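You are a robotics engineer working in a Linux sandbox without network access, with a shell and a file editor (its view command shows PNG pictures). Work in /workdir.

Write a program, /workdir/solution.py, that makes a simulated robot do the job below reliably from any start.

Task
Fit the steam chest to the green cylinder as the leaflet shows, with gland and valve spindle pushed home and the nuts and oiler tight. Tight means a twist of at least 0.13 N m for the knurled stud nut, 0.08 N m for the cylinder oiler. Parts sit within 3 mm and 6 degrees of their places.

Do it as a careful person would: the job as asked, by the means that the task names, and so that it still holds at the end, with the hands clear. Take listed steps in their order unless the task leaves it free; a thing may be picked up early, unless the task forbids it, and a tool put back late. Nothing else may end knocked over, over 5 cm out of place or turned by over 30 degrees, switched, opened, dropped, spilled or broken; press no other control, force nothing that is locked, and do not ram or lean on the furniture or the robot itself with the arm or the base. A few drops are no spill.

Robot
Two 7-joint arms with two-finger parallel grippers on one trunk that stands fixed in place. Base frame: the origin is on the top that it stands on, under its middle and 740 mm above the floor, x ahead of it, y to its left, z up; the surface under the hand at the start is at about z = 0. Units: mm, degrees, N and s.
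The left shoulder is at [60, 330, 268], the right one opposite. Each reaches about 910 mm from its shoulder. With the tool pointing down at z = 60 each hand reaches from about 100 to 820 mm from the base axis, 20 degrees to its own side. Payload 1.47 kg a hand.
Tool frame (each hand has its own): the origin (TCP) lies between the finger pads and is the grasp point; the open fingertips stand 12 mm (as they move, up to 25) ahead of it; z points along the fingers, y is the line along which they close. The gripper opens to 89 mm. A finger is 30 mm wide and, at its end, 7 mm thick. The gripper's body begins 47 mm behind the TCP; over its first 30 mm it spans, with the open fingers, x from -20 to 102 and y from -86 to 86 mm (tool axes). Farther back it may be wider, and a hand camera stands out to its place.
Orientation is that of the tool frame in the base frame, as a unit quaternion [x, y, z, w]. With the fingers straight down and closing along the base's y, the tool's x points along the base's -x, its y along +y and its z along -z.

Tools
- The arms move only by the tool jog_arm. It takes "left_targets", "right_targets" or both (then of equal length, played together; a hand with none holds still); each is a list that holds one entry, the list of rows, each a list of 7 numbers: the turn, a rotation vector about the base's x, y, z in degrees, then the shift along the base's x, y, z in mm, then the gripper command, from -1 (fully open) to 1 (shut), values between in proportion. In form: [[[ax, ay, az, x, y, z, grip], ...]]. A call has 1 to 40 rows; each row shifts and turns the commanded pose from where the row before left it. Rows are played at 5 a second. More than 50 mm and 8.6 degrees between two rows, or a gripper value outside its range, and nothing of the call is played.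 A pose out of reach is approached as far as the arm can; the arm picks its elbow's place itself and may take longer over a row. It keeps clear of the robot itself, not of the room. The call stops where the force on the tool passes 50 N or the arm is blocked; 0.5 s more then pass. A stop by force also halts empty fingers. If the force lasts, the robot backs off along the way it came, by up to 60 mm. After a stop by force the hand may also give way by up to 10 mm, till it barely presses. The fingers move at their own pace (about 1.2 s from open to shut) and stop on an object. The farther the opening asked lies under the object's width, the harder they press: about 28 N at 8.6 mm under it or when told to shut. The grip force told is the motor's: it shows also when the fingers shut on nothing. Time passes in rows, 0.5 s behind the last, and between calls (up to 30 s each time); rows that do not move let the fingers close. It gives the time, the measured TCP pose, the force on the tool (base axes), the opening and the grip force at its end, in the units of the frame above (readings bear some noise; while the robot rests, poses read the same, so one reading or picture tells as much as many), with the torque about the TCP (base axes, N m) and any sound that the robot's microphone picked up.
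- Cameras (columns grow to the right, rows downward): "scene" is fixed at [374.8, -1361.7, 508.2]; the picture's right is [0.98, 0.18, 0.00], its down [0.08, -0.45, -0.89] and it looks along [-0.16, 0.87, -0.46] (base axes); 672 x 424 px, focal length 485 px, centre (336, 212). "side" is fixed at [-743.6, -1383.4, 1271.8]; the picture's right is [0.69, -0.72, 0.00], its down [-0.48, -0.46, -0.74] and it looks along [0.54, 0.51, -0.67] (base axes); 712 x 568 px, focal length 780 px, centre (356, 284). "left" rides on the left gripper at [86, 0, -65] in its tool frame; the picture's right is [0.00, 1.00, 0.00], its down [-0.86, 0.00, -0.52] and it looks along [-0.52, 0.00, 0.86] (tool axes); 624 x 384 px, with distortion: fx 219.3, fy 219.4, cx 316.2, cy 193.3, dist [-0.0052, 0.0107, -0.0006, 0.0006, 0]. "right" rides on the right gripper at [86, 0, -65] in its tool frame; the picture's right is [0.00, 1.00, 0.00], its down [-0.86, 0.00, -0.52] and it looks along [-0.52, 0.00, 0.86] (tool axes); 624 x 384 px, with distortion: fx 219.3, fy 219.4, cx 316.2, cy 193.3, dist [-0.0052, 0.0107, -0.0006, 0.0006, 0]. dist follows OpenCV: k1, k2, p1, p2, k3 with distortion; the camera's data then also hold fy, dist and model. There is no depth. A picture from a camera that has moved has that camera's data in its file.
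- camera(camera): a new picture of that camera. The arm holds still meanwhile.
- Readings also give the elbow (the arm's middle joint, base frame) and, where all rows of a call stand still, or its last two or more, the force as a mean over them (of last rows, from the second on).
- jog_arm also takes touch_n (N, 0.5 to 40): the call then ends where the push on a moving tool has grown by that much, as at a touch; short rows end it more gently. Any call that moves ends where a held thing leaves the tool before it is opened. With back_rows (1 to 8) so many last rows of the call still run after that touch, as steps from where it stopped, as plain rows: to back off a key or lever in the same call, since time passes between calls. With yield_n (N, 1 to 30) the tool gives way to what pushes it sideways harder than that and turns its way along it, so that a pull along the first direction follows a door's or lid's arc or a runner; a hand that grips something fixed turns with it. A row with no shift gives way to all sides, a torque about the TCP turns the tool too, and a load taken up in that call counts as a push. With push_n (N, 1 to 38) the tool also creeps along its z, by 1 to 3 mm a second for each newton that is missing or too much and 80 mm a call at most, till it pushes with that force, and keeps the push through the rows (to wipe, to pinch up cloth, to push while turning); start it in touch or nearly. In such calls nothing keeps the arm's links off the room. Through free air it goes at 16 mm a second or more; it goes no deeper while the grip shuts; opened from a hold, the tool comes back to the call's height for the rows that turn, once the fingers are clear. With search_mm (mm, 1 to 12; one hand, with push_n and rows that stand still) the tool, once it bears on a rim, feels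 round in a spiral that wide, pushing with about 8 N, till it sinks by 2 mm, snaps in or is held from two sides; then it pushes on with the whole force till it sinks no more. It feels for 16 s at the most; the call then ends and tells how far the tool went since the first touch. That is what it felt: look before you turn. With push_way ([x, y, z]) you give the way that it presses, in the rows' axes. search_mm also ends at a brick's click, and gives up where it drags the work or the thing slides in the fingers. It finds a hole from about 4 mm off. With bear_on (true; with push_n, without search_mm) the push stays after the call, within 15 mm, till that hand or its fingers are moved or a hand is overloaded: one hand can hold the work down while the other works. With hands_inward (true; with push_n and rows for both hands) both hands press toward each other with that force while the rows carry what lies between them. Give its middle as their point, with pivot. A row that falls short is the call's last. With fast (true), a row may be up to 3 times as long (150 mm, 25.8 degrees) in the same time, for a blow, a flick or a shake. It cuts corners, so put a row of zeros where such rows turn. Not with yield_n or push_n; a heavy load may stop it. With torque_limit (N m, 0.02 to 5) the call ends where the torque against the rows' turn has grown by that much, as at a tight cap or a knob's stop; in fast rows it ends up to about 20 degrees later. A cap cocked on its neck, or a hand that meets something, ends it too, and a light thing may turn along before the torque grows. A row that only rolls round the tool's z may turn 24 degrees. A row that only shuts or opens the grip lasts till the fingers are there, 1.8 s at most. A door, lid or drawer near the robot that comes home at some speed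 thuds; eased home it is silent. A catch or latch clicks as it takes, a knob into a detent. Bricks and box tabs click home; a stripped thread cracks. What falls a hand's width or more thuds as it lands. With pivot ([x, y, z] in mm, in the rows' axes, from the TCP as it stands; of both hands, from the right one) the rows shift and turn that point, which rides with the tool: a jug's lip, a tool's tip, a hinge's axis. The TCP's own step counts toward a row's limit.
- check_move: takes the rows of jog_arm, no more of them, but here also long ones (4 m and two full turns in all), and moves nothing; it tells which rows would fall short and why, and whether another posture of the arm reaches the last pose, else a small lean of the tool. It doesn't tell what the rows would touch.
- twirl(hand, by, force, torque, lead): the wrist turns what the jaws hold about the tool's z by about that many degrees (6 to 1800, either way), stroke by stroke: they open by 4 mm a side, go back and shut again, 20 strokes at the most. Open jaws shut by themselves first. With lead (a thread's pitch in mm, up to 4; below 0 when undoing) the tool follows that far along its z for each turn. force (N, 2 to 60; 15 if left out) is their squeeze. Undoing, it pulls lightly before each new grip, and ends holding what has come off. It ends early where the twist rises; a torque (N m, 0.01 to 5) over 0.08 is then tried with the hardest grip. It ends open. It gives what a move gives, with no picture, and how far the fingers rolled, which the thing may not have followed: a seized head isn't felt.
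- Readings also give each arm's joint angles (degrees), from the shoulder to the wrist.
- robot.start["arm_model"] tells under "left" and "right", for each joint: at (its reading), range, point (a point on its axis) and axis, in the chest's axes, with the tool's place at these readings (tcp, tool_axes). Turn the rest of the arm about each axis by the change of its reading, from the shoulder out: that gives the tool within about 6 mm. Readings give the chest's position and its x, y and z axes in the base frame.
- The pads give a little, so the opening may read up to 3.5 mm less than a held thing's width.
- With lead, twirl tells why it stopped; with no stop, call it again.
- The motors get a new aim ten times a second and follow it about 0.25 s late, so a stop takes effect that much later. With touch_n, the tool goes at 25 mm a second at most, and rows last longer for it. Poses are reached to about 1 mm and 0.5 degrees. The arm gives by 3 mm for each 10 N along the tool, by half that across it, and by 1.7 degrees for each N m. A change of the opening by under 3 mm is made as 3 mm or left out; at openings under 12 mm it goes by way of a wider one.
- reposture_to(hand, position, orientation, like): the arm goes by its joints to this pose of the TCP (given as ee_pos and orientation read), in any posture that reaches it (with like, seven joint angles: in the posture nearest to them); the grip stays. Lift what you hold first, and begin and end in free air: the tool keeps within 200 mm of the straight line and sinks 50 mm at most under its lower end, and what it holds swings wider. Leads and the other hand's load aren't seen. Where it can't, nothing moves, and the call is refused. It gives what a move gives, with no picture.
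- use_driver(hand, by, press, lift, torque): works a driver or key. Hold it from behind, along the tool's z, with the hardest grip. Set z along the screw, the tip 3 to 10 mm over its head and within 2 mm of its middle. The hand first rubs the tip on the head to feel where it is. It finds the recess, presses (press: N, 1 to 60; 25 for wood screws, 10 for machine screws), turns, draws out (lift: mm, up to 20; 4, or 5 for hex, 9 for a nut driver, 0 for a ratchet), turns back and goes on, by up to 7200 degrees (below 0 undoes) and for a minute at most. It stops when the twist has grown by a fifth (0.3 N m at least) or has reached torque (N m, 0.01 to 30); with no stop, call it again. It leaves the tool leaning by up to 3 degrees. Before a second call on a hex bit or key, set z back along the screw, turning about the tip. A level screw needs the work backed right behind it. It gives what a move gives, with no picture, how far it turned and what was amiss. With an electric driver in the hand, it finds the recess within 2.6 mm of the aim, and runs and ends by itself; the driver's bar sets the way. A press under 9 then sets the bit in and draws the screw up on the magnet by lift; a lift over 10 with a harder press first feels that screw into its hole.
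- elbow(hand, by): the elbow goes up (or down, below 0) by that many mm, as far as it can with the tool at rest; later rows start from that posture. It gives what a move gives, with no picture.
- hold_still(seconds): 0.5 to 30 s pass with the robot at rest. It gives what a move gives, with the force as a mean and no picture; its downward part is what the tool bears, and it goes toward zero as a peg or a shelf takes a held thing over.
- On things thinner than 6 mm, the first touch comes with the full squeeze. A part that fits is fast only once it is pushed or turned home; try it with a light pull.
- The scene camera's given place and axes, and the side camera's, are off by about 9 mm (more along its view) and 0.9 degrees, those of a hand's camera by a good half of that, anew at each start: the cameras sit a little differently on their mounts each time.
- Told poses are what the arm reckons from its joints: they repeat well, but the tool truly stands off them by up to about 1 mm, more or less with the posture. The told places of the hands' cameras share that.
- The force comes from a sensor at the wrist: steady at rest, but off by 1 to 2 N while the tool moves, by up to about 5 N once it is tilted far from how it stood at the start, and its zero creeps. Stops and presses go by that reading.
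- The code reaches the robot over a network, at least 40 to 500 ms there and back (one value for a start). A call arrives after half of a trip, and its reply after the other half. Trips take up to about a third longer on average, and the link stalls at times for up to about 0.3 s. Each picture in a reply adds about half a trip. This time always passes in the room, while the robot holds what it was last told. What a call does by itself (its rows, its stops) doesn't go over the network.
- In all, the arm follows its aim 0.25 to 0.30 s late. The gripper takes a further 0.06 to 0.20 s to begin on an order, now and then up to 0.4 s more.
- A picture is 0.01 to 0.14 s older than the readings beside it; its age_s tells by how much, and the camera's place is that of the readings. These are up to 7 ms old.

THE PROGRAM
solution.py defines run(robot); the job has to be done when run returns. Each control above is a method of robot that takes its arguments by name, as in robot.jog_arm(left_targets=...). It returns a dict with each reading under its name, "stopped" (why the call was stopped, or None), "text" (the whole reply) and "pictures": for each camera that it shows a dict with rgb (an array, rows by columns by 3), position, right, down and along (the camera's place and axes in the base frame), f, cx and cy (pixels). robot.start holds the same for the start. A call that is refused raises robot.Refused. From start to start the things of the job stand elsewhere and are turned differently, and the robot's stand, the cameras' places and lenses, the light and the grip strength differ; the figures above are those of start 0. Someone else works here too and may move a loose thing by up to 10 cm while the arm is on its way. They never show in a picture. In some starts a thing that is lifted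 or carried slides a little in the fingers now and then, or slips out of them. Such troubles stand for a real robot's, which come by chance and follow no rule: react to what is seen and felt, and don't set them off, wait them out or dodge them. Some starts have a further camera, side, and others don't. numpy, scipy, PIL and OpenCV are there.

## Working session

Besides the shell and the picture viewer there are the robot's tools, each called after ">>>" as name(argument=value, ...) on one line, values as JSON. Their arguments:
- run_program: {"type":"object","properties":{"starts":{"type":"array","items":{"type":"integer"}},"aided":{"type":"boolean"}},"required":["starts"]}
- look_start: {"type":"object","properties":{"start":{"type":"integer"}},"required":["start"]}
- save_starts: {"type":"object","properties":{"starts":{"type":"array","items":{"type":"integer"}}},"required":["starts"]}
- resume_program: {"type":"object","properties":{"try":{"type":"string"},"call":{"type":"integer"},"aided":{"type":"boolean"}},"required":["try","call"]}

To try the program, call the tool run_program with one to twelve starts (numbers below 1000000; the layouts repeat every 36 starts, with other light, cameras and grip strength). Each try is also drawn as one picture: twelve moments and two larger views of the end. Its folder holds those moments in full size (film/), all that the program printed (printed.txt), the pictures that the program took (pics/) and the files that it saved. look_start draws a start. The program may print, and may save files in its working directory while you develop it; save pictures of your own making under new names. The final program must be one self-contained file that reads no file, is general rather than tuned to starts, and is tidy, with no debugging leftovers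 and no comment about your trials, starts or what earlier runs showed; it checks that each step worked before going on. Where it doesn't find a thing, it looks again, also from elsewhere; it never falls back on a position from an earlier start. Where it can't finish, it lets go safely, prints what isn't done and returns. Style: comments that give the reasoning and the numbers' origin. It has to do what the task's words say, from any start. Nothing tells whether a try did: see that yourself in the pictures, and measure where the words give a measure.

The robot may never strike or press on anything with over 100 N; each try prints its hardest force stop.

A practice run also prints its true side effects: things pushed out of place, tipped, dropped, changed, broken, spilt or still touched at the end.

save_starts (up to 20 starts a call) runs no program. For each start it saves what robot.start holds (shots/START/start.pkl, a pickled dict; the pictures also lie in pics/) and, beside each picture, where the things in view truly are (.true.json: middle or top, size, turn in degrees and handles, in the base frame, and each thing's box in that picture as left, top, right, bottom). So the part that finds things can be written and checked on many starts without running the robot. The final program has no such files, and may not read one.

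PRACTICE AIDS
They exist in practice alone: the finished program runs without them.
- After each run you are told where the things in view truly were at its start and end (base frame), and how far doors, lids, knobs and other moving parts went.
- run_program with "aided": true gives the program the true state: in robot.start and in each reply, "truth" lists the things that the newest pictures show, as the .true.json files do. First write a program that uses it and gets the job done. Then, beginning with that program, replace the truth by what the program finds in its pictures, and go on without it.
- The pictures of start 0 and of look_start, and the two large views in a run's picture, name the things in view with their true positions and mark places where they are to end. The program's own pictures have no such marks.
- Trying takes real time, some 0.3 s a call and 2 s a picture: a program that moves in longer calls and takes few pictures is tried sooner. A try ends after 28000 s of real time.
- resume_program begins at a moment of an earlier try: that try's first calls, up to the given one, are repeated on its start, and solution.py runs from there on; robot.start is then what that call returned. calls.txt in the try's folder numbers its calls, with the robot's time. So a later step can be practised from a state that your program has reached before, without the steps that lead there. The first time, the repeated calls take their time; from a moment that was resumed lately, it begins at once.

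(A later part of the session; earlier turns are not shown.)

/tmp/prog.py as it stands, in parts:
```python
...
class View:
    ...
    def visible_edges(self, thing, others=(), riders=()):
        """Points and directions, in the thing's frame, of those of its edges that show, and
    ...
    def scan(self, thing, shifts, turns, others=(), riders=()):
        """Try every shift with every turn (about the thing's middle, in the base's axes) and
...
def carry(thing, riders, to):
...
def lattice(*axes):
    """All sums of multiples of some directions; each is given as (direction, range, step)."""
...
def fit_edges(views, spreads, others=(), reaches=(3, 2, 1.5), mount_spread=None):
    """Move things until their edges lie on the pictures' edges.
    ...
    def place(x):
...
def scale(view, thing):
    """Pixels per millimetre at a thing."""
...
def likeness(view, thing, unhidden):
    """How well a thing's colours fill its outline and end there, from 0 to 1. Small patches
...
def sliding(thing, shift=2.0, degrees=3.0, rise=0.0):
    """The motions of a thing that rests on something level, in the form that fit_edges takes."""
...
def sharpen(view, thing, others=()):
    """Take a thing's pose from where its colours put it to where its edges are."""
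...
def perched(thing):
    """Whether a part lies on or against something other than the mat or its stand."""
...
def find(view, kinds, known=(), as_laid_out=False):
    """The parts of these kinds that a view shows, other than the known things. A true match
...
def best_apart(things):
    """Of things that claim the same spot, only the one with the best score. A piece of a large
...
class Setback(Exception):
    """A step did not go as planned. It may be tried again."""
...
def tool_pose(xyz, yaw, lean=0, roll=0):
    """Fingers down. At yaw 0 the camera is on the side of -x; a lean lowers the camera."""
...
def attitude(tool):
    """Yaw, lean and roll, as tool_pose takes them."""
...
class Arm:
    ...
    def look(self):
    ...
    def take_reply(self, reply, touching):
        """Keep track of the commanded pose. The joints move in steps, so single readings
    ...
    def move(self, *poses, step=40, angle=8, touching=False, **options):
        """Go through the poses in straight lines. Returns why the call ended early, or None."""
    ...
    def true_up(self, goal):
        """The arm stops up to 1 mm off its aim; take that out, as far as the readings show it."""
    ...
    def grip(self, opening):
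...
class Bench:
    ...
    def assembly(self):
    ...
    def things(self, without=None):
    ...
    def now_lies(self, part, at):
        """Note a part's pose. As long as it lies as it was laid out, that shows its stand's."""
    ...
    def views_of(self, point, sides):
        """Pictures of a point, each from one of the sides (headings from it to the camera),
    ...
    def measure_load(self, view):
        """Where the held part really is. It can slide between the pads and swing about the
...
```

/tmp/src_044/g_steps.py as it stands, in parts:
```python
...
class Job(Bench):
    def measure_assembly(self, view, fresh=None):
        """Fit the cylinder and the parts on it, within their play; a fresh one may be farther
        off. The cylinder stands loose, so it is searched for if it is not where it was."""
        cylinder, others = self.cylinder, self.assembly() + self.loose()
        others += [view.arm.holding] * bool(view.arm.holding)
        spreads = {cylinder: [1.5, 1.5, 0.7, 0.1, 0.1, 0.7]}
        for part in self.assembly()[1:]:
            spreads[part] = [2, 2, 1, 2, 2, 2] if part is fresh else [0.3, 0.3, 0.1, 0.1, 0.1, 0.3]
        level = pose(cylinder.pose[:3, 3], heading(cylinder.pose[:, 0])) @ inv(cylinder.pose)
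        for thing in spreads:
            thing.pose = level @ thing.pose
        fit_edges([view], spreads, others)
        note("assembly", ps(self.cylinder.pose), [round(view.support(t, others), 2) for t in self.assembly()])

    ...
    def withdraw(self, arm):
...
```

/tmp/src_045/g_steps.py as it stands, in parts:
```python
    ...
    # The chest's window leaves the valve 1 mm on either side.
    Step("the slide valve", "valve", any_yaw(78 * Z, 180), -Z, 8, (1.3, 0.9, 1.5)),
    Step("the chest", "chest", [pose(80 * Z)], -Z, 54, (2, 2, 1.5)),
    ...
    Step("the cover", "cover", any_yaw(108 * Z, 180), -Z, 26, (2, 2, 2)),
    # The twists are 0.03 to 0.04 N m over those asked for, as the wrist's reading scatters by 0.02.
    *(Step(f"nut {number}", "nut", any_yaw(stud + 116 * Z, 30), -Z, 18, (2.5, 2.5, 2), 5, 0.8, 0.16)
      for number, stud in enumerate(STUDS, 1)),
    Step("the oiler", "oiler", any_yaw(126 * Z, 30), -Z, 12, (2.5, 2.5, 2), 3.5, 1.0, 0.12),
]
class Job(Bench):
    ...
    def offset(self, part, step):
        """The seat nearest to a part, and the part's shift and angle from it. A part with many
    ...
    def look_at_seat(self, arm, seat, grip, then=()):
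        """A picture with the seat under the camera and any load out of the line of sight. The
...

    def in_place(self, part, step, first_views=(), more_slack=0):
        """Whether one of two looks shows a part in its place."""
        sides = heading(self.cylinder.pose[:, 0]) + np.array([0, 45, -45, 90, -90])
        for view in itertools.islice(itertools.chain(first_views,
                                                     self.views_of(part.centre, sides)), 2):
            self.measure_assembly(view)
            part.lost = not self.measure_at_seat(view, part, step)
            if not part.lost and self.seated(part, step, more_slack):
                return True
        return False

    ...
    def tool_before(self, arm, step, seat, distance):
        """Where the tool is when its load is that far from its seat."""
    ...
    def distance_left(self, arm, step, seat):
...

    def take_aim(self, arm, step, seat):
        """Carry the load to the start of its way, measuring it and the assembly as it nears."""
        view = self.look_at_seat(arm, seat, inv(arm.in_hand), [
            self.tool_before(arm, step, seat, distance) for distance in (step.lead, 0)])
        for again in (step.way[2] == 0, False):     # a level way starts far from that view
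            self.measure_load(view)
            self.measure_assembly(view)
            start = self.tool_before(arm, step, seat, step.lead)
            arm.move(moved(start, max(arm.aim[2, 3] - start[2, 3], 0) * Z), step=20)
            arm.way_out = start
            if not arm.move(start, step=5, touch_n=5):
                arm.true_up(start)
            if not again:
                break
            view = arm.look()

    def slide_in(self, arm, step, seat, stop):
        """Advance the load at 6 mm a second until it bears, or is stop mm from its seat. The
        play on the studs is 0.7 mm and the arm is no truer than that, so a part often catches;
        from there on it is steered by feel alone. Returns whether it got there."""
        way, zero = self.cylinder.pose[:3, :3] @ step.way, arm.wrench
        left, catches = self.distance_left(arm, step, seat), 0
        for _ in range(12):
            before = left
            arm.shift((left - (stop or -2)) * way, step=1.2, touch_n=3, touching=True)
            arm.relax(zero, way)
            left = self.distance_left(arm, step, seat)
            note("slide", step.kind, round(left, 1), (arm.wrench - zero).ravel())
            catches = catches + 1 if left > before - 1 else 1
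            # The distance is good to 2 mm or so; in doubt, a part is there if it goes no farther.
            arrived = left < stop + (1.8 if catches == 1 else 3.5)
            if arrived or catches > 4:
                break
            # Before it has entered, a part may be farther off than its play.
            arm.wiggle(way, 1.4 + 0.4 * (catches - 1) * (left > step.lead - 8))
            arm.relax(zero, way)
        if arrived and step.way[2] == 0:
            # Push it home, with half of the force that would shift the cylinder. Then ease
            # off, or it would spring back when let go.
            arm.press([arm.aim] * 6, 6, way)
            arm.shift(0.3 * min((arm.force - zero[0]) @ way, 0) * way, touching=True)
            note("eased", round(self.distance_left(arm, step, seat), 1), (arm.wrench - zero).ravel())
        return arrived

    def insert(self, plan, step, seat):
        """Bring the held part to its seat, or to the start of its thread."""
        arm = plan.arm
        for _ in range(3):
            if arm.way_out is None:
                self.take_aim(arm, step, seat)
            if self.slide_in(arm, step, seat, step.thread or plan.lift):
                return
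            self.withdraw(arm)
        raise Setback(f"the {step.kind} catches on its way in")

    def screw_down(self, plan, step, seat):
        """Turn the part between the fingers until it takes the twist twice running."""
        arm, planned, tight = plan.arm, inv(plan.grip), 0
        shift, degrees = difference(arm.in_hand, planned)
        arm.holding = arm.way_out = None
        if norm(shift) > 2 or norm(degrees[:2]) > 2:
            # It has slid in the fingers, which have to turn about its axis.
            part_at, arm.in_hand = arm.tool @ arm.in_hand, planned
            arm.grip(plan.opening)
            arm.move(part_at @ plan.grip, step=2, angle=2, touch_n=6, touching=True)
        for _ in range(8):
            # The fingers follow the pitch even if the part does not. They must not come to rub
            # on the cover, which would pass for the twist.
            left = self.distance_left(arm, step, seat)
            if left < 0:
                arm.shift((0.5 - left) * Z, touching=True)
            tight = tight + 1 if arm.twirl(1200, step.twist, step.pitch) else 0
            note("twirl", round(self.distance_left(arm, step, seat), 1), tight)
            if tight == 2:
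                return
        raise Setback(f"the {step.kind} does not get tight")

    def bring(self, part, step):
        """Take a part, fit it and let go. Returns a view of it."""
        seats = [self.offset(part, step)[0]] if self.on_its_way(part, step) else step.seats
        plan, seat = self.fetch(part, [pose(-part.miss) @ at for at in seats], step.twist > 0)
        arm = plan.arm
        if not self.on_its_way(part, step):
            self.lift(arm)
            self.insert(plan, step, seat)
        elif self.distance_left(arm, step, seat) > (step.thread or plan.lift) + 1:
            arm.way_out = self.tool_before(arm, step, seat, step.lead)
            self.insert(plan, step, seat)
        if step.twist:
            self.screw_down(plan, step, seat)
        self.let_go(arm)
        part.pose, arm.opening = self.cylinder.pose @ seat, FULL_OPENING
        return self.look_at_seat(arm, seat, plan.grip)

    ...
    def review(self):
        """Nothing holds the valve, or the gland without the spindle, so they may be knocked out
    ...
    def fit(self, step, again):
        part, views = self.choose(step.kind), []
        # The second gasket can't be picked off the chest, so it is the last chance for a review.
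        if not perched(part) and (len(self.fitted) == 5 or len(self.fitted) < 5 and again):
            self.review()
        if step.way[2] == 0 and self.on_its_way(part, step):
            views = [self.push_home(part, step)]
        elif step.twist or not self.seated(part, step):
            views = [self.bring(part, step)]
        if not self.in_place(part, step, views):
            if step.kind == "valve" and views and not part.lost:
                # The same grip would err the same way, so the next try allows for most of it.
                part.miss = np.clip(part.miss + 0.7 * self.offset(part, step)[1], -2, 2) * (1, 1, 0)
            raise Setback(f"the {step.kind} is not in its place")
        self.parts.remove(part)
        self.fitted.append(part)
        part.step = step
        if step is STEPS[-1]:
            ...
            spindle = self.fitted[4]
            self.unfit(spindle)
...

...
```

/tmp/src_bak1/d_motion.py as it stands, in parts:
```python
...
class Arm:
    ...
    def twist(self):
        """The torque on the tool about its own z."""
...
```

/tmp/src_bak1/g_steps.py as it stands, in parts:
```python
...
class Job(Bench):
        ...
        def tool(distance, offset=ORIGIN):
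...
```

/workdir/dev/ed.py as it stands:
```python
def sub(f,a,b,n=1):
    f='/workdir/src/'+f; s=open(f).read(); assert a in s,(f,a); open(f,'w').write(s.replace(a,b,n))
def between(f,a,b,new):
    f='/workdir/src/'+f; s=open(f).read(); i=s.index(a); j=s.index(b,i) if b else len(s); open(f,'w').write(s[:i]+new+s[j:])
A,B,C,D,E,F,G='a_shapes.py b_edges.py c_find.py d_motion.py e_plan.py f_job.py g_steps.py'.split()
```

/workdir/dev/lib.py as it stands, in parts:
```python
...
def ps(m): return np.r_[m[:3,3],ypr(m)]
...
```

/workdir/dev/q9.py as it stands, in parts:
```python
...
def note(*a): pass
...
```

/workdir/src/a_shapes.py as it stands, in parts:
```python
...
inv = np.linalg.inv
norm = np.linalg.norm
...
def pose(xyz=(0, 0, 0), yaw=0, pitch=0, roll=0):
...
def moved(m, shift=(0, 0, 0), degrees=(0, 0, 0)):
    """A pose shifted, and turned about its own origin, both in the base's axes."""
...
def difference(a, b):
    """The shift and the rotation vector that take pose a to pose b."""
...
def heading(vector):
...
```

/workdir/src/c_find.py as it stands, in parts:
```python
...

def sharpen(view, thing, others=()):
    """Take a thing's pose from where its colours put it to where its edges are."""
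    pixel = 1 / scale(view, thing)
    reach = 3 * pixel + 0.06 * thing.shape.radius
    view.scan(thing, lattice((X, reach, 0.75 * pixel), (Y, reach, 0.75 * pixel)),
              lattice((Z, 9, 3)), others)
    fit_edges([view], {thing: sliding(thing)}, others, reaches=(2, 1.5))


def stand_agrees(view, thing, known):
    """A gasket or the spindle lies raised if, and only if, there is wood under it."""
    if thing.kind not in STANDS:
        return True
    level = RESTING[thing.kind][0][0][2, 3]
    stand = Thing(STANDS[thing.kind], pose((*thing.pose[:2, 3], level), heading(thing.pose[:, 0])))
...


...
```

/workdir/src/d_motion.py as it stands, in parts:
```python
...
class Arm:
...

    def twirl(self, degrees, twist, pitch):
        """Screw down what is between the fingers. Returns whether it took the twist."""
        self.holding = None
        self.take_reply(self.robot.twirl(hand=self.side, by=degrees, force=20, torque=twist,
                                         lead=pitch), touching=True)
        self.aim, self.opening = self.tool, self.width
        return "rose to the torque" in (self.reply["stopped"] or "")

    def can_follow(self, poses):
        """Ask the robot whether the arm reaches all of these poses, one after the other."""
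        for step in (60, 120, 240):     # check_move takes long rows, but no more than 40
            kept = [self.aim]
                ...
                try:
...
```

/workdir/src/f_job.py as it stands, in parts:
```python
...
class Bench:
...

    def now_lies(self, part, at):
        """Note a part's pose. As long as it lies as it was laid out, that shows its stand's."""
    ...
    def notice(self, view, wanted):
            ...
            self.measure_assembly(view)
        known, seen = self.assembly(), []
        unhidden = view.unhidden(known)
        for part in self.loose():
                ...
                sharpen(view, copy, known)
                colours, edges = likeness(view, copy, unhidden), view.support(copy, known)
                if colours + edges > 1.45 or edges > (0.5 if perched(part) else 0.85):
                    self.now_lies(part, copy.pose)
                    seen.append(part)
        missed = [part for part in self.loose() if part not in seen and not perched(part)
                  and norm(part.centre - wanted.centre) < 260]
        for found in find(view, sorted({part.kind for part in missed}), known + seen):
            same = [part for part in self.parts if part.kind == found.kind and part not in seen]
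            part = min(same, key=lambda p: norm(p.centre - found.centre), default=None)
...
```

```bash
cd /workdir; cat src/b_edges.py; cat dev/lib.py; cat dev/L
```

```text
# ------------------------------------------------------------------------------------------
# Pictures, and poses from their edges
# ------------------------------------------------------------------------------------------
def camera_pose(picture):
    axes = np.array([picture["right"], picture["down"], picture["along"]], float).T
    return rigid(Rotation.from_matrix(axes).as_matrix(), picture["position"])


def ramp(values, zero, one):
    return np.clip((values - zero) / (one - zero), 0, 1)


class View:
    """A picture from a hand's camera. The arm's current correction of the camera's mount is
    applied whenever the view is used, so earlier views gain from a later calibration."""

    def __init__(self, picture, arm):
        self.arm, self.rgb = arm, picture["rgb"]
        self.told = camera_pose(picture)
        self.tool = self.told @ inv(arm.told_mount)
        self.hand = Thing("hand", self.tool, hand_shape(round(arm.width), False))
        self.focal = np.array([picture["f"], picture.get("fy", picture["f"])], float)
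        self.middle = np.array([picture["cx"], picture["cy"]], float)
        self.distortion = np.array(picture.get("dist", np.zeros(5)), float)
        self.size = np.array(self.rgb.shape[1::-1])

    @property
    def camera(self):
        return self.told @ self.arm.mount_error

    def project(self, points):
        """Pixels of points that are given in the camera's frame."""
        depth = np.maximum(points[..., 2], 1.0)
        x, y = np.clip(points[..., 0] / depth, -3, 3), np.clip(points[..., 1] / depth, -3, 3)
        k1, k2, p1, p2, k3 = self.distortion[:5]
        r = np.minimum(x * x + y * y, 3.5)      # the lens model holds to the picture's corner
        radial = 1 + r * (k1 + r * (k2 + r * k3))
        return np.stack([x * radial + 2 * p1 * x * y + p2 * (r + 2 * x * x),
                         y * radial + 2 * p2 * x * y + p1 * (r + 2 * y * y)],
                        -1) * self.focal + self.middle

    def pixels(self, points):
        return self.project(apply(inv(self.camera), points))

    def inside(self, pixels, border=3):
        return ((pixels >= border) & (pixels < self.size - 1 - border)).all(-1)

    def rays(self, pixels):
        (fx, fy), (cx, cy) = self.focal, self.middle
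        flat = cv2.undistortPoints(np.array(pixels, float).reshape(-1, 1, 2), np.array(
            [[fx, 0, cx], [0, fy, cy], [0, 0, 1]]), self.distortion)[:, 0]
        return np.c_[flat, np.ones(len(flat))] @ self.camera[:3, :3].T

    def on_level(self, pixel, z):
        ray, eye = self.rays(pixel)[0], self.camera[:3, 3]
        return eye + ray * (z - eye[2]) / min(ray[2], -1e-3)

    def channels(self):
        """Brightness and two colour differences. Colour counts more, since shadows and
        highlights make edges in brightness that are no edges of a part."""
        r, g, b = cv2.split(cv2.GaussianBlur(self.rgb.astype(np.float32), (0, 0), 0.6))
        return [(r + g + b) / 3, 1.2 * (r - b), 2 * g - r - b]

    def grain(self):
        """Each pixel's edge as a complex number: twice the angle of its normal, and a size
        that levels off at 1 for a clear edge."""
        smooth = [cv2.GaussianBlur(c, (0, 0), 0.8) for c in self.channels]
        slopes = [cv2.Sobel(c, -1, 1, 0) / 8 + 1j * cv2.Sobel(c, -1, 0, 1) / 8 for c in smooth]
        energy = sum(np.abs(s) ** 2 for s in slopes)
        return sum(s * s for s in slopes) / (energy + 4 * np.sqrt(energy) + 4)

    def colours(self):
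        """How much each pixel looks like each material, from 0 to 1. Colours are taken as
        ratios, and against the blue mat's, which cancels the light and the camera's cast."""
        r, g, b = cv2.split(np.log(cv2.GaussianBlur(self.rgb.astype(np.float32), (0, 0), 0.7) + 4))
        features = np.dstack([r - b, 2 * g - r - b, (r + g + b) / 3])
        samples = features[::3, ::3].reshape(-1, 3)
        blue = samples[(samples[:, 0] < -0.12) & (samples[:, 1] < 0.2)]
        if len(blue) > 0.05 * len(samples):
            mat = np.median(blue, 0)
            for _ in range(3):
                mat = np.median(samples[norm((samples - mat) * (1, 1, 0.2), axis=1) < 0.15], 0)
            self.arm.mat_colour = mat
        warmth, greenness, light = np.moveaxis(features - self.arm.mat_colour, -1, 0)
        hue = greenness / np.maximum(warmth, 0.2)
        green = ramp(greenness - 0.6 * warmth, 0.06, 0.18)
        warm = ramp(warmth, 0.3, 0.5) * (1 - green)
        brown = warm * ramp(hue, 0.32, 0.2) * ramp(hue, -0.16, -0.06)
        return {"mat": ramp(np.hypot(warmth, 1.5 * greenness), 0.2, 0.1),
                "green": green,
                "steel": ramp(warmth, 0.08, 0.17) * ramp(light, -0.25, 0.1) * (1 - warm - green),
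                "brass": np.maximum(warm * ramp(hue, 0.14, 0.26),
                                    ramp(light, 0.6, 0.9) * ramp(warmth, 0.35, 0.55)),
                "copper": warm * ramp(hue, -0.02, -0.1),
                "bronze": brown * ramp(warmth, 0.5, 0.8),
                "wood": brown}

    def paint(self, thing, canvas, corner=(0, 0), ink=None):
        """Draw a thing on a canvas whose first pixel is the picture's pixel at corner: in the
        given ink, or else each solid in the number of its colour."""
        world = apply(thing.pose, thing.shape.corners)
        pixels = (16 * (self.pixels(world) - corner)).astype(np.int32)
        parts = [(world[rows, 2].max().round(), i) for i, rows in enumerate(thing.shape.spans)]
        for _, i in sorted(parts):
            number = COLOURS.index(thing.shape.solids[i][0]) + 1 if ink is None else ink
            cv2.fillConvexPoly(canvas, cv2.convexHull(pixels[thing.shape.spans[i]]), number,
                               shift=4)

    def unhidden(self, others=()):
        """The pixels that neither the hand nor one of the other things covers."""
        canvas = np.zeros(self.rgb.shape[:2], np.uint8)
        self.paint(self.hand, canvas, ink=1)
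        canvas = cv2.dilate(canvas, np.ones((13, 9)))   # so near, 1 mm of error is 4 pixels
        for thing in others:
            if apply(inv(self.camera), thing.centre)[2] > 0:
                self.paint(thing, canvas, ink=1)
        return canvas == 0

    def shows(self, points, others=()):
        """Which points are in the picture, and behind neither the hand nor another thing."""
        shows = self.inside(self.pixels(points))
        for other, grow in [(self.hand, 1.0)] + [(other, 0.3) for other in others]:
            back = inv(other.pose)
            shows &= ~other.shape.hides(apply(back, self.camera[:3, 3]), apply(back, points), grow)
        return shows

    def visible_edges(self, thing, others=(), riders=()):
        """Points and directions, in the thing's frame, of those of its edges that show, and
        of those of any things that ride on it."""
        eye = apply(inv(thing.pose), self.camera[:3, 3])
        points, ways = thing.shape.outline(eye)
        shows = ~thing.shape.hides(eye, points, -0.3) & self.shows(
            apply(thing.pose, points), [other for other in others if other is not thing])
        points, ways = points[shows], ways[shows]
        for rider in riders:
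            relative, more = inv(thing.pose) @ rider.pose, self.visible_edges(rider, others)
            points = np.vstack([points, apply(relative, more[0])])
            ways = np.vstack([ways, more[1] @ relative[:3, :3].T])
        return points, ways

    def sample(self, colour, points):
        """How much the picture looks like a colour at those of the points that lie in it."""
        pixels = self.pixels(points)
        column, row = pixels[self.inside(pixels)].round().astype(int).T
        return self.colours[colour][row, column]

    def pixels_and_normals(self, at, points, ways):
        pixels = self.pixels(apply(at, points))
        along = unit(self.pixels(apply(at, points + 0.1 * ways)) - pixels)
        return pixels, along[:, ::-1] * (1, -1)

    def edges_near(self, pixels, normals, reach):
        """The offset of the clearest edge within reach along each normal, or NaN."""
        step = 0.25
        offsets = np.arange(-reach - 0.5, reach + 0.6, step)
        probe = pixels[:, None] + offsets[:, None] * normals[:, None]
        values = np.stack([map_coordinates(c, (probe[..., 1], probe[..., 0]), order=3,
                                           mode="nearest", prefilter=False)
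                           for c in self.channels], -1)
        slope, offsets = norm(values[:, 4:] - values[:, :-4], axis=2), offsets[2:-2]
        before, here, after = slope[:, :-2], slope[:, 1:-1], slope[:, 2:]
        peaks = (here >= before) & (here > after) & (here > 4)
        best = (peaks * here * np.exp(-(offsets[1:-1] / reach) ** 2)).argmax(1)
        i = np.arange(len(pixels))
        a, b, c = before[i, best], here[i, best], after[i, best]
        summit = offsets[best + 1] + step * 0.5 * (a - c) / np.minimum(a - 2 * b + c, -1e-6)
        return np.where(peaks[i, best], summit, np.nan)

    def support(self, thing, others=(), riders=()):
        """The share of a thing's visible edges that the picture bears out within a pixel."""
        points, ways = self.visible_edges(thing, others, riders)
        if len(points) < 8:
            return 0.0
        pixels, normals = self.pixels_and_normals(thing.pose, points, ways)
        column, row = pixels.round().astype(int).T
        aligned = (self.grain[row, column] * (normals @ (1, -1j)) ** 2).real > 0.15
        return float(np.mean(aligned & (np.abs(self.edges_near(pixels, normals, 2)) < 1)))

    def scan(self, thing, shifts, turns, others=(), riders=()):
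        """Try every shift with every turn (about the thing's middle, in the base's axes) and
        move the thing, with its riders, to where their edges lie best on the picture's."""
        points, ways = self.visible_edges(thing, others, riders)
        if len(points) < 8:
            return
        keep = np.linspace(0, len(points) - 1, min(len(points), 160)).astype(int)
        points, ways, shifts = points[keep], ways[keep], np.array(shifts, float)
        to_camera, centre, best = inv(self.camera), thing.centre, (-np.inf, None)
        for degrees in turns:
            at = rigid(turn(degrees), centre) @ pose(-centre) @ thing.pose
            normals = self.pixels_and_normals(at, points, ways)[1]
            pixels = self.project(apply(to_camera @ at, points)
                                  + (shifts @ to_camera[:3, :3].T)[:, None])
            column, row = np.moveaxis(np.clip(pixels + 0.5, 0, self.size - 1).astype(int), -1, 0)
            scores = (self.grain[row, column] * (normals @ (1, -1j)) ** 2).real.mean(1)
            if scores.max() > best[0]:
                best = scores.max(), moved(at, shifts[scores.argmax()])
        carry(thing, riders, best[1])


def carry(thing, riders, to):
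    motion = to @ inv(thing.pose)
    for one in (thing, *riders):
        one.pose = motion @ one.pose


def lattice(*axes):
    """All sums of multiples of some directions; each is given as (direction, range, step)."""
    lines = [np.arange(-reach, reach + step / 2, step)[:, None] * way for way, reach, step in axes]
    return np.array([sum(parts) for parts in itertools.product(*lines)])


def fit_edges(views, spreads, others=(), reaches=(3, 2, 1.5), mount_spread=None):
    """Move things until their edges lie on the pictures' edges.

    spreads gives for each thing how far it is expected to be off: three shifts and three
    turns in its own axes, or a matrix whose columns are such motions. A fitted part moves
    with the cylinder as well. With mount_spread the camera's mount is corrected too."""
    things = list(spreads)
    starts = [thing.pose for thing in things]
    motions = [np.diag(s) if np.ndim(s) == 1 else np.array(s) for s in spreads.values()]
    arm = views[0].arm
    if mount_spread is not None:
        starts.append(arm.mount_error)
        motions.append(np.diag(mount_spread))
    ends = np.cumsum([m.shape[1] for m in motions])
    everything = things + [o for o in others if o not in spreads]

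    def place(x):
        steps = [motion @ part for motion, part in zip(motions, np.split(x, ends[:-1]))]
        poses = [start @ rigid(turn(step[3:]), step[:3]) for start, step in zip(starts, steps)]
        carried = np.eye(4)
        for thing, start, at in zip(things, starts, poses):
            if thing.kind == "cylinder":
                carried = at @ inv(start)
            thing.pose = at if thing.step is None else carried @ at
        if mount_spread is not None:
            arm.mount_error = poses[-1]

    def misses(x, matches):
        place(x)
        return np.concatenate([((view.pixels(apply(thing.pose, points)) - found) * normals).sum(1)
                               for view, thing, points, found, normals in matches])

    x = np.zeros(ends[-1])
    for reach in reaches:
        matches = []
        for view, thing in itertools.product(views, things):
            points, ways = view.visible_edges(thing, everything)
            pixels, normals = view.pixels_and_normals(thing.pose, points, ways)
            offsets = view.edges_near(pixels, normals, reach)
            ok = np.isfinite(offsets)
            matches.append((view, thing, points[ok],
                            pixels[ok] + offsets[ok, None] * normals[ok], normals[ok]))
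        miss = misses(x, matches)
        slopes = np.array([(misses(x + 0.01 * e, matches) - miss) / 0.01
                           for e in np.eye(len(x))]).T
        step = np.zeros(len(x))
        for scale in reach * np.array([0.6, 0.4, 0.3, 0.25, 0.25, 0.25]):
            # Neighbouring points share their errors, so each counts as if good to 0.7 pixels.
            weights = 1 / (1 + ((miss + slopes @ step) / scale) ** 2) / 0.7 ** 2
            step = -np.linalg.solve(slopes.T * weights @ slopes + np.eye(len(x)),
                                    slopes.T @ (weights * miss) + x)
        x += step
        place(x)


def calibrate(views, anchor):
    """Correct the camera's mount from views of one thing that lies level on the bench, taken
    with the wrist turned different ways. Returns how well the views then agree with it."""
    arm, rows, seen = views[0].arm, [], []
    guess = anchor.pose
    for view in views:
        copy = anchor.at(guess)
        # The mount is off by up to 15 mm, and so was the camera that found the thing.
        view.scan(copy, lattice((X, 28, 2), (Y, 28, 2), (Z, 16, 4)), lattice((Z, 4, 4)))
        fit_edges([view], {copy: [3, 3, 3, 1, 1, 3]}, reaches=(4, 3, 2, 1.5))
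        if view.support(copy) > 0.5:
            # It seems to lie off its true place by the mount's shift, turned with the camera.
            rows.append(np.c_[np.eye(3)[:, :2], -view.camera[:3, :3]])
            seen.append((view, copy))
    if len(seen) < 3:
        return 0.0
    seeming = np.concatenate([copy.centre - anchor.centre * Z for _, copy in seen])
    x = np.linalg.lstsq(np.vstack(rows), seeming, rcond=0.02)[0]
    arm.mount_error = arm.mount_error @ pose(x[2:])
    anchor.pose = moved(anchor.pose, (*(x[:2] - anchor.centre[:2]), 0),
                        difference(anchor.pose, seen[0][1].pose)[1] * Z)
    views = [view for view, _ in seen]
    fit_edges(views, {anchor: [3, 3, 0, 0, 0, 2]}, reaches=(5, 4, 3, 2, 1.5, 1.5),
              mount_spread=[5, 5, 5, 1, 1, 1])
    return min(view.support(anchor) for view in views)
import glob,pickle,sys,os,json,time
src=''.join(open(f).read() for f in sorted(glob.glob('/workdir/src/*.py')))
open('/tmp/prog.py','w').write(src)
exec(compile(src,'/tmp/prog.py','exec'))
np.set_printoptions(precision=2,suppress=True,linewidth=170)
MOUNT=rigid(Rotation.from_matrix(np.array([[0,1,0],[-.857,0,-.515],[-.515,0,.857]]).T).as_matrix(),[86,0,-65])
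class FakeArm:
    def __init__(s,side='right',width=89): s.side=side; s.width=width; s.told_mount=MOUNT; s.mount_error=np.eye(4); s.mat_colour=np.array([-0.25,0,4.4])
def ypr(m):
    return Rotation.from_matrix(m[:3,:3]).as_euler('ZYX',degrees=True)
def ps(m): return np.r_[m[:3,3],ypr(m)]
def overlay(v,things,k=4,pad=10,others=(),wire=False,box=None,txt=None):
    U=[];W=[]
    for t in things:
        P,T=v.visible_edges(t,list(things)+list(others)); U.append(v.pixels(apply(t.pose,P))); W.append(v.pixels(apply(t.pose,t.shape.corners)))
    u=np.vstack(U); w=np.vstack(W)
    a=np.clip(w.min(0).astype(int)-pad,0,v.size-8); b=np.clip(w.max(0).astype(int)+pad,a+8,v.size)
    if box is not None: a=np.array(box[:2]); b=np.array(box[2:])
    if k is None: k=max(1,min(8,int(min(470/(b-a)[0],470/(b-a)[1])*4)/4))
    im=cv2.resize(v.rgb[a[1]:b[1],a[0]:b[0],::-1],None,fx=k,fy=k,interpolation=cv2.INTER_CUBIC)
    if wire:
        for t in things:
            for c,C,_ in t.shape.solids:
                h=cv2.convexHull((((v.pixels(apply(t.pose,C))-a+.5)*k-.5)*16).astype(np.int32)); cv2.polylines(im,[h],True,(0,255,255),1,16,4)
    for p in (u-a+.5)*k-.5: cv2.circle(im,(int(p[0]*16),int(p[1]*16)),20,(0,0,255),-1,16,4)
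    if txt: cv2.putText(im,txt,(3,14),0,.45,(255,255,255),1,16)
    return im
def grid(ims,nc,fn='/workdir/dev/m.png'):
    h=max(i.shape[0] for i in ims); w=max(i.shape[1] for i in ims)
    nr=-(-len(ims)//nc); M=np.zeros((nr*h,nc*w,3),np.uint8)
    for k,i in enumerate(ims): M[k//nc*h:k//nc*h+i.shape[0],k%nc*w:k%nc*w+i.shape[1]]=i
    cv2.imwrite(fn,M)
KIND={'green cylinder':'cylinder','copper gasket':'gasket','slide valve':'valve','steam chest':'chest','brass gland':'gland','valve spindle':'spindle','chest cover':'cover','knurled stud nut':'nut','cylinder oiler':'oiler'}
def from_truth(t):
    k=KIND.get(t['name'])
    if not k: return None
    R=pose(yaw=t['yaw'])
    if k=='oiler' and t['tilt']>45: R=pose(yaw=t['yaw']+180,pitch=86)
    mid=SHAPES[k].middle if k!='cylinder' else np.array([19,0,65])
    R[:3,3]=np.array(t['centre'])-R[:3,:3]@mid
    return Thing(k,R)
def load(run,cal=True):
    A={'left':FakeArm('left'),'right':FakeArm('right')}; V=[]
    for f in sorted(glob.glob(f'/workdir/runs/{run}/v*.pkl')):
        d=pickle.load(open(f,'rb')); a=A[d['side']]; a.width=d.get('width',89); a.told_mount=d.get('told_mount',MOUNT)
        if 'mount_error' in d: a.mount_error=d['mount_error']
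        p=dict(d['picture']); p['rgb']=cv2.imdecode(p['rgb'],1); v=View(p,a); v.d=d; v.n=int(f[-8:-4]); v.truth=[x for x in map(from_truth,d['truth'] or []) if x]; v.run=run; V.append(v)
    f=f'/workdir/runs/{run}/cal.pkl'
    if cal and os.path.exists(f):
        for h,m in pickle.load(open(f,'rb')).items(): A[h].mount_error=m
    return V,A
def world(V):
    o={}
    for v in V:
        for t in v.truth: o[(t.kind,tuple(t.centre.round()))]=t
    return list(o.values())
def note(*a): print('  #',*a)
def jobat(v):
    """a Job as it was when the picture was taken"""
    d=v.d; j=Job.__new__(Job); a=v.arm; a.mount_error=d['mount_error']; a.width=d['width']; a.in_hand=d['in_hand']; a.holding=None
    j.arms=[a]; j.parts=[]; j.fitted=[]; j.stands=[]; j.heights=None; j.columns=[]; j.bore_known=False
    for k,p,s in d['things']:
        t=Thing(k,p)
        if k=='cylinder': j.cylinder=t
        elif k in('rack','rest'): j.stands.append(t)
        elif s is None or isinstance(s,str): j.parts.append(t); t.lost=s=='lost'
        else:
            t.step=STEPS[s] if np.ndim(s)==0 else min([x for x in STEPS if x.kind==k],key=lambda x:norm(x.seats[0][:3,3]-s[:3,3])); j.fitted.append(t)
    j.fitted.sort(key=lambda t:[x.name for x in STEPS].index(t.step.name))
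    if d['holding']: a.holding=min([t for t in j.parts if t.kind==d['holding']],key=lambda t:norm(t.centre-v.tool[:3,3]))
    return j
def getv(run,n):
    return [v for v in load(run)[0] if v.n==n][0]
def state(run,name):
    f=glob.glob(f'/workdir/runs/{run}/{name}*.pkl'); f.sort(key=lambda x:int(x.split('_')[-1][:-4])); st=pickle.load(open(f[0],'rb'))
    job=Job.__new__(Job); job.arms=[]
    for side,d in zip(('left','right'),st['arms']):
        a=Arm.__new__(Arm); a.__dict__.update(d); a.side=side; a.holding=a.in_hand=a.way_out=a.taken_from=None; a.calibrated=True; job.arms.append(a)
    job.left,job.right=job.arms; job.columns=[Thing("column", pose(a.shoulder * (1, 1, 0))) for a in job.arms]+[Thing("mast",pose())]
    job.cylinder=Thing('cylinder',st['cyl']); job.parts=[]; job.fitted=[]; job.stands=[Thing(k,p) for k,p in st['stands']]; job.searches=0; job.ready=True
    for k,p,lost,s,sd in st['parts']:
        t=Thing(k,p); t.lost=lost; t.step=None if s is None else STEPS[s]; t.stand=None if sd is None else job.stands[sd]; (job.parts if s is None else job.fitted).append(t)
    job.heights=np.kron(st['heights'],np.ones((5,5))).astype(np.float32); job.bore_known=st['bore']
    return job
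def tp(m): return np.r_[m[:3,3],attitude(m)]
def hmap(job,box=(-100,700,-800,500),k=1):
    z=job.ground(columns=True).z; c=Ground.CORNER; z=z[box[0]-c[0]:box[1]-c[0],box[2]-c[1]:box[3]-c[1]]
    im=cv2.applyColorMap(np.clip(np.sqrt(z/200)*255,0,255).astype(np.uint8),cv2.COLORMAP_TURBO)[::-1,::-1].copy()
    for t in job.loose():
        cv2.putText(im,t.kind[:4],(int(box[3]-t.centre[1]),int(box[1]-t.centre[0])),0,.4,(255,255,255),1,16)
    return cv2.resize(im,None,fx=k,fy=k,interpolation=cv2.INTER_AREA)
#!/bin/bash
# L run from-pattern [width] : log from a step on, without checks
awk -v p="===== $2 " 'index($0,p)==1{f=1} f' /workdir/runs/$1/log.txt | grep -v "every row is in reach" | sed 's/the force on the tool changed by as much as was asked.*/TOUCH/; s/ (\(left\|right\) hand)//; s/jog_a //; s/, /,/g; s/  */ /g' | cut -c1-${3:-200}
```

```bash
cd /workdir; grep -h "twirl" runs/045_start8/log.txt | cut -c1-420 | head -30; sed -n '/^class Thing/,/^def /p' src/a_shapes.py | head -50; sed -n 1,30p src/a_shapes.py
```

```text
class Thing:
    def __init__(self, kind, at, shape=None):
        self.kind, self.pose = kind, at
        self.shape = shape or SHAPES[kind]
        self.score = 0.0        # how well it matched the pictures in which it was found
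        self.lost = False       # then the pose only tells where it was last known to be
        self.stand = None       # the wood on which it was laid out, until it is taken off
        self.failed_grips = []  # an arm and a tool pose each
        self.step = None        # once it is fitted: the step of the leaflet

    @property
    def centre(self):
        return apply(self.pose, self.shape.middle)

    def at(self, other_pose):
        return Thing(self.kind, other_pose, self.shape)
"""Fit the steam chest to the green cylinder, as the leaflet shows.

Leaflet order: gasket, slide valve, chest (bore on the piston rod's side), gland, valve
spindle, second gasket, cover, four nuts, oiler.

Everything is found with the two hand cameras. Colour proposes where a part lies; its edges,
matched to a model of the part, give its pose. Units are mm, degrees, N and N m.
"""
import collections
import functools
import heapq
import itertools

import cv2
import numpy as np
from scipy.ndimage import map_coordinates
from scipy.spatial import ConvexHull
from scipy.spatial.transform import Rotation

# ------------------------------------------------------------------------------------------
# Poses, as 4 x 4 matrices
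# ------------------------------------------------------------------------------------------
X, Y, Z = np.eye(3)
ORIGIN = np.zeros(3)
inv = np.linalg.inv
norm = np.linalg.norm


def rigid(rotation, xyz):
    m = np.eye(4)
```

```bash
cd /workdir; grep -l "twirl" runs/04*/log.txt; f=$(grep -l "twirl" runs/045*/log.txt | head -1); grep -h "twirl" $f | cut -c1-460 | head -24; grep -h "fingers rolled" runs/04*/log.txt | sed 's/.*\(fingers rolled[^]]*\).*/\1/' | sed 's/[-0-9.]\+/N/g' | sort | uniq -c
```

```text
runs/044_start1/log.txt
runs/044_start44/log.txt
runs/044_start5/log.txt
runs/044_start56/log.txt
runs/045_start0/log.txt
runs/045_start13/log.txt
416 900s twirl r  {'by': 1200, 'force': 20, 'torque': 0.16, 'lead': 0.8} [ 317.4 -525.2  149.    -0.9   -0.     0.6] e [1.1 0.1 0.5] F [0.3, -0.6, 0.4] T [0.08, 0.04, 0.01] w 28.1 J7 144.1 el 559  ['fingers rolled: 930.0', 'strokes: 6']
   # twirl 4.9 0
417 962s twirl r  {'by': 1200, 'force': 20, 'torque': 0.16, 'lead': 0.8} [ 317.6 -525.5  146.7  -61.4   -0.4    1.1] e [ 0.2 -0.3 -2.3] F [0.1, -0.2, 0.3] T [0.01, 0.02, 0.02] w 27.5 J7 175.3 el 522  ['fingers rolled: 960.0', 'strokes: 6']
   # twirl 2.6 0
418 1005s twirl r  {'by': 1200, 'force': 20, 'torque': 0.16, 'lead': 0.8} [ 316.8 -525.   145.3  137.    -0.1   -0.8] e [-0.8  0.5 -1.4] F [-0.1, -0.5, 0.4] T [0.05, -0.01, 0.01] w 27.5 J7 1.5 el 559 the twist at the wrist rose to the torque asked for ['fingers rolled: 259.0', 'strokes: 5']
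   # twirl 1.3 1
419 1017s twirl r  {'by': 1200, 'force': 20, 'torque': 0.16, 'lead': 0.8} [ 317.1 -525.2  145.2  133.7   -0.1   -0.7] e [ 0.3 -0.2 -0.1] F [0.1, -0.1, 0.1] T [0.0, 0.02, 0.01] w 27.5 J7 4.9 el 559 the twist at the wrist rose to the torque asked for ['fingers rolled: 2.0', 'strokes: 2']
   # twirl 1.2 2
444 1129s twirl r  {'by': 1200, 'force': 20, 'torque': 0.16, 'lead': 0.8} [ 273.7 -444.7  147.3  -70.8   -0.1    0.5] e [-0.3  0.3 -1.8] F [0.2, -0.1, 0.6] T [0.0, 0.05, 0.01] w 26.5 J7 175.4 el 370  ['fingers rolled: 1030.0', 'strokes: 7']
   # twirl 3.8 0
445 1189s twirl r  {'by': 1200, 'force': 20, 'torque': 0.16, 'lead': 0.8} [ 274.1 -444.5  145.8  -71.4    0.     0.6] e [ 0.4  0.2 -1.5] F [-0.2, -0.2, 0.2] T [0.0, -0.02, 0.02] w 26.7 J7 175.4 el 364  ['fingers rolled: 900.0', 'strokes: 6']
   # twirl 2.3 0
446 1224s twirl r  {'by': 1200, 'force': 20, 'torque': 0.16, 'lead': 0.8} [ 274.4 -445.3  145.4  112.2   -0.    -0.6] e [ 0.3 -0.8 -0.4] F [-0.1, 0.2, 0.1] T [-0.05, -0.01, 0.01] w 26.7 J7 28.0 el 512 the twist at the wrist rose to the torque asked for ['fingers rolled: 197.0', 'strokes: 4']
   # twirl 1.9 1
447 1237s twirl r  {'by': 1200, 'force': 20, 'torque': 0.16, 'lead': 0.8} [ 274.2 -445.1  145.1   97.3    0.1   -0.4] e [-0.2  0.2 -0.3] F [-0.2, 0.0, 0.3] T [-0.02, -0.03, 0.01] w 27.5 J7 41.2 el 510 the twist at the wrist rose to the torque asked for ['fingers rolled: 12.0', 'strokes: 2']
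   # twirl 1.6 2
450 1256s twirl r  {'by': 120, 'force': 20, 'torque': 0.16, 'lead': 0.01} [ 275.1 -445.1  144.1  -25.1    0.4   -0. ] e [0.9 0.  0.1] F [-0.2, 0.1, 0.3] T [-0.04, -0.02, 0.02] w 26.7 J7 153.9 el 493  ['fingers rolled: 120.0', 'strokes: 3']
453 1286s twirl r  {'by': 120, 'force': 20, 'torque': 0.19, 'lead': 0.01} [ 275.  -445.4  143.3  -41.4    0.2    0.4] e [-0.1 -0.3 -0.7] F [-0.2, -0.3, 0.4] T [0.02, -0.02, 0.01] w 27.5 J7 167.8 el 487  ['fingers rolled: 120.0', 'strokes: 4']
456 1313s twirl r  {'by': 120, 'force': 20, 'torque': 0.22, 'lead': 0.01} [ 274.7 -445.2  144.1  -41.4    0.3    0.4] e [-0.3  0.2  0.1] F [-0.4, -0.4, -0.1] T [0.04, -0.05, 0.01] w 26.7 J7 170.7 el 494  ['fingers rolled: 120.0', 'strokes: 3']
485 1440s twirl r  {'by': 1200, 'force': 20, 'torque': 0.16, 'lead': 0.8} [ 274.2 -524.4  148.2  -70.9   -0.3   -0.2] e [ 1.6  0.4 -1.8] F [0.1, -0.2, 0.3] T [0.02, 0.03, 0.0] w 27.5 J7 175.4 el 489  ['fingers rolled: 970.0', 'strokes: 6']
   # twirl 4.2 0
486 1510s twirl r  {'by': 1200, 'force': 20, 'torque': 0.16, 'lead': 0.8} [ 274.  -524.8  146.4  -72.2   -0.2    1. ] e [-0.2 -0.4 -1.8] F [0.0, -0.1, 0.5] T [-0.01, 0.02, 0.0] w 27.5 J7 175.6 el 489  ['fingers rolled: 1080.0', 'strokes: 7']
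   # twirl 2.3 0
487 1534s twirl r  {'by': 1200, 'force': 20, 'torque': 0.16, 'lead': 0.8} [ 273.8 -524.9  146.    48.     1.    -0.1] e [-0.2 -0.1 -0.4] F [-0.3, -0.3, 0.4] T [0.03, -0.02, 0.0] w 27.5 J7 76.0 el 541 the twist at the wrist rose to the torque asked for ['fingers rolled: 109.0', 'strokes: 3']
     90 fingers rolled: N', 'strokes: N'
      8 fingers rolled: N', 'strokes: N', 'stopped: the twist at the wrist rose to the torque asked for'
```

```bash
cd /workdir; cp -r src /tmp/src_046; cat > /tmp/e1.py <<'EOF'
import sys; sys.path.insert(0,'/workdir/dev')
from ed import *
# 1. notice / sharpen
between(C,'def sharpen(','def stand_agrees','''def sharpen(view, thing, others=()):
    """Take a thing's pose from where its colours put it to where its edges are."""
    pixel = 1 / scale(view, thing)
    reach = 3 * pixel + 0.06 * thing.shape.radius
    for _ in range(3):      # again if the best place was at the rim of the range
        before = thing.centre
        view.scan(thing, lattice((X, reach, 0.75 * pixel), (Y, reach, 0.75 * pixel)),
                  lattice((Z, 9, 3)), others)
        if np.abs(thing.centre - before).max() < reach - pixel:
            break
    fit_edges([view], {thing: sliding(thing)}, others, reaches=(2, 1.5))


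''')
sub(F,'''        known, seen = self.assembly(), []
''','''        known, seen, doubtful = self.assembly(), [], []
''')
sub(F,'''                colours, edges = likeness(view, copy, unhidden), view.support(copy, known)
                if colours + edges > 1.45 or edges > (0.5 if perched(part) else 0.85):
                    self.now_lies(part, copy.pose)
                    seen.append(part)
''','''                edges = view.support(copy, known)
                copy.score = edges + likeness(view, copy, unhidden)
                if copy.score > 1.45 or edges > (0.5 if perched(part) else 0.85):
                    self.now_lies(part, copy.pose)
                    seen.append(part)
                elif copy.score > 1.05 and edges > 0.5:
                    doubtful.append(copy)
''')
sub(F,'''        for found in find(view, sorted({part.kind for part in missed}), known + seen):
''','''        kinds = sorted({part.kind for part in missed})
        for found in best_apart(doubtful + find(view, kinds, known + seen)):
''')
# 2. measure_assembly
between(F,'    def measure_assembly','    def now_lies','''    def measure_assembly(self, view, search=True):
        """Fit the cylinder, and the parts on it within their play. It stands loose, so it is
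        searched for farther off if it is not where it was. Without a search it is only adjusted
        by as much as the arm's errors change over a short way."""
        cylinder, riders, held = self.cylinder, self.fitted, view.arm.holding
        others, before = self.things() + [held] * bool(held), [t.pose for t in self.assembly()]
        if len(view.visible_edges(cylinder, others, riders)[0]) < 50:
            return
        spreads = {cylinder: np.array([1.5, 1.5, 0.7, 0.1, 0.1, 0.7]) * (1 if search else 0.4),
                   **{part: [0.3, 0.3, 0.1, 0.1, 0.1, 0.3] for part in riders}}
        near, far, enough = (4, 0.5, 1.5, 0.75), (110, 2, 21, 3), 0.4
        for scans in ([near], [far, near]) if search else [[]]:
            for reach, spacing, *turns in scans:
                level = pose((*cylinder.pose[:2, 3], 0), heading(cylinder.pose[:, 0]))
                carry(cylinder, riders, level)
                view.scan(cylinder, lattice((X, reach, spacing), (Y, reach, spacing)),
                          lattice((Z, *turns)), others, riders)
            fit_edges([view], spreads, others)
            support = view.support(cylinder, others, riders)
            note("assembly", ps(cylinder.pose), round(support, 2), len(view.visible_edges(cylinder, others, riders)[0]))
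            if support > enough:
                return
            enough = max(0.45, support + 0.2)
            for thing, at in zip(self.assembly(), before):
                thing.pose = at

''')
between(G,'    def take_aim','    def slide_in','''    def go_to_start(self, arm, step, seat):
        start = self.tool_before(arm, step, seat, step.lead)
        arm.move(moved(start, max(arm.aim[2, 3] - start[2, 3], 0) * Z), step=20)
        arm.way_out = start
        if not arm.move(start, step=5, touch_n=5):
            arm.true_up(start)

    def take_aim(self, arm, step, seat):
        """Carry the load to the start of its way, measuring it and the assembly as it nears."""
        for _ in range(2):      # once more if the cylinder proves to have been moved
            before = self.cylinder.centre
            view = self.look_at_seat(arm, seat, inv(arm.in_hand), [
                self.tool_before(arm, step, seat, distance) for distance in (step.lead, 0)])
            self.measure_load(view)
            self.measure_assembly(view)
            if norm(self.cylinder.centre - before) < 8:
                break
        self.go_to_start(arm, step, seat)
        # A level way starts far from that view, and nothing guides the valve.
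        if step.way[2] == 0 or step.kind == "valve":
            view = arm.look()
            self.measure_load(view)
            self.measure_assembly(view, search=False)
            self.go_to_start(arm, step, seat)

''')
sub(G,'''            arrived = left < stop + (1.8 if catches == 1 else 3.5)
''','''            # The spindle may also have slid along the pads, which the camera can hardly tell.
            arrived = left < stop + (1.8 if catches == 1 else 8 if step.kind == "spindle" else 3.5)
''')
sub(G,'''        if arrived and step.way[2] == 0:
''','''        if arrived and step.kind == "valve":
            arm.true_up(self.tool_before(arm, step, seat, 0))
        if arrived and step.way[2] == 0:
''')
sub(G,'''                return
            self.withdraw(arm)
''','''                return
            if step.kind == "spindle" and self.distance_left(arm, step, seat) < 28:
                return          # it would drag the gland out with it; push_home does the rest
            self.withdraw(arm)
''')
sub(G,'''[pose(-part.miss) @ at for at in seats]''','seats')
sub(G,'''            if step.kind == "valve" and views and not part.lost:
                # The same grip would err the same way, so the next try allows for most of it.
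                part.miss = np.clip(part.miss + 0.7 * self.offset(part, step)[1], -2, 2) * (1, 1, 0)
''','')
sub(G,'(1.3, 0.9, 1.5)','(1.8, 1.2, 1.5)')
# 3. review
sub(G,'''        # The second gasket can't be picked off the chest, so it is the last chance for a review.
        if not perched(part) and (len(self.fitted) == 5 or len(self.fitted) < 5 and again):
            self.review()
''','''        # The chest may push the valve as it comes down, and later on the spindle holds it.
        if not perched(part) and (len(self.fitted) == 3 or again and 2 <= len(self.fitted) <= 4):
            self.review()
        elif again:
            for view in itertools.islice(self.views_of_assembly(self.cylinder.centre + 30 * Z), 1):
                self.measure_assembly(view)
''')
between(G,'    def in_place','            self.measure_assembly(view)\n            part.lost','''    def views_of_assembly(self, point):
        return self.views_of(point, heading(self.cylinder.pose[:, 0]) + np.array([0, 45, -45, 90, -90]))

    def in_place(self, part, step, first_views=(), more_slack=0):
        """Whether one of two looks shows a part in its place."""
        views = itertools.chain(first_views, self.views_of_assembly(part.centre))
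        for view in itertools.islice(views, 2):
''')
# 5. tightness
sub(G,'''    # The twists are 0.03 to 0.04 N m over those asked for, as the wrist's reading scatters by 0.02.
''','')
sub(G,'5, 0.8, 0.16)','5, 0.8, 0.13)')
sub(G,'3.5, 1.0, 0.12)','3.5, 1.0, 0.08)')
between(G,'    def screw_down','    def bring','''    def screw_down(self, plan, step, seat):
        """Turn the part between the fingers until it is tight."""
        arm, planned = plan.arm, inv(plan.grip)
        shift, degrees = difference(arm.in_hand, planned)
        arm.holding = arm.way_out = None
        if norm(shift) > 2 or norm(degrees[:2]) > 2:
            # It has slid in the fingers, which have to turn about its axis.
            part_at, arm.in_hand = arm.tool @ arm.in_hand, planned
            arm.grip(plan.opening)
            arm.move(part_at @ plan.grip, step=2, angle=2, touch_n=6, touching=True)
        axis, took_twist = arm.tool[:3, 3], 0

        def twirl(degrees, over):
            # The strokes drift off the axis, and follow the pitch even if the part does not. The
            # fingers must not come to rub on the cover, which would pass for the twist.
            z = arm.tool[2, 3] + max(0, 0.5 - self.distance_left(arm, step, seat))
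            upright = tool_pose((*axis[:2], z), attitude(arm.tool)[0])
            if norm(np.r_[difference(arm.tool, upright)]) > 1.2:
                arm.move(upright, touching=True)
            return arm.twirl(degrees, step.twist + over, step.pitch)

        for _ in range(9):
            if twirl(1200, 0.005) < np.inf:
                # The wrist's reading scatters by 0.02 N m, so one stroke goes well over the
                # twist, or as far as the pads grip. After that the part has to stand fast.
                twirl(45, 0.06)
                took_twist += 1
                if twirl(45, 0.015) < 8 or took_twist == 4:
                    return
        raise Setback(f"the {step.kind} does not get tight")

''')
between(D,'    def twirl','    def can_follow','''    def twirl(self, degrees, twist, pitch):
        """Screw down what is between the fingers. Returns after how many degrees it took the
        twist; infinite if it never did."""
        self.holding = None
        self.take_reply(self.robot.twirl(hand=self.side, by=degrees, force=20, torque=twist,
                                         lead=pitch), touching=True)
        self.aim, self.opening = self.tool, self.width
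        took_twist = "rose to the torque" in (self.reply["stopped"] or "")
        return self.reply["fingers rolled"] if took_twist else np.inf

''')
EOF
python /tmp/e1.py; grep -n "miss" src/g_steps.py; cd dev; time python q9.py 2 4 9 16 18 23 31 32 33 35
```

```text
2 (12) ches xxr30/30; nut x29:SHOVE FAIL; nut x144:r20/20 r0/0; oile r30/-56 r0/0
4 (12) glan r30/30 r0/0; oile SHOVE x4:FAIL
9 (12) glan r10/10 r0/0; spin SHOVE FAIL; nut l10/10 l0/0; oile r30/-56 r0/0
16 (12) gask l-20/-20w; spin x40:SHOVE FAIL; oile r-55/31 r0/0
18 (12) gask xl-20/-20w; ches SHOVE x4:SHOVE FAIL; oile l0/0 r-55/31 r0/0
23 (12) glan r0/0 r0/0; nut x189:SHOVE x4:FAIL; oile l-55/31 r0/0
31 (12) cove x74:SHOVE x72:SHOVE SHOVE SHOVE x8:FAIL [8s]; nut r0/0 r0/0; oile r0/0 r30/-56 r0/0
32 (12) gask l-20/-20w; glan xr0/0; spin x37:SHOVE FAIL; nut l20/20 l0/0 [6s]; oile r30/-56 r0/0
33 (12) oile SHOVE x46:SHOVE SHOVE SHOVE FAIL
35 (12) nut SHOVE FAIL; nut r10/10 r0/0; oile r-55/31 r0/0
real	1m57.292s
user	1m53.099s
sys	0m3.898s
```

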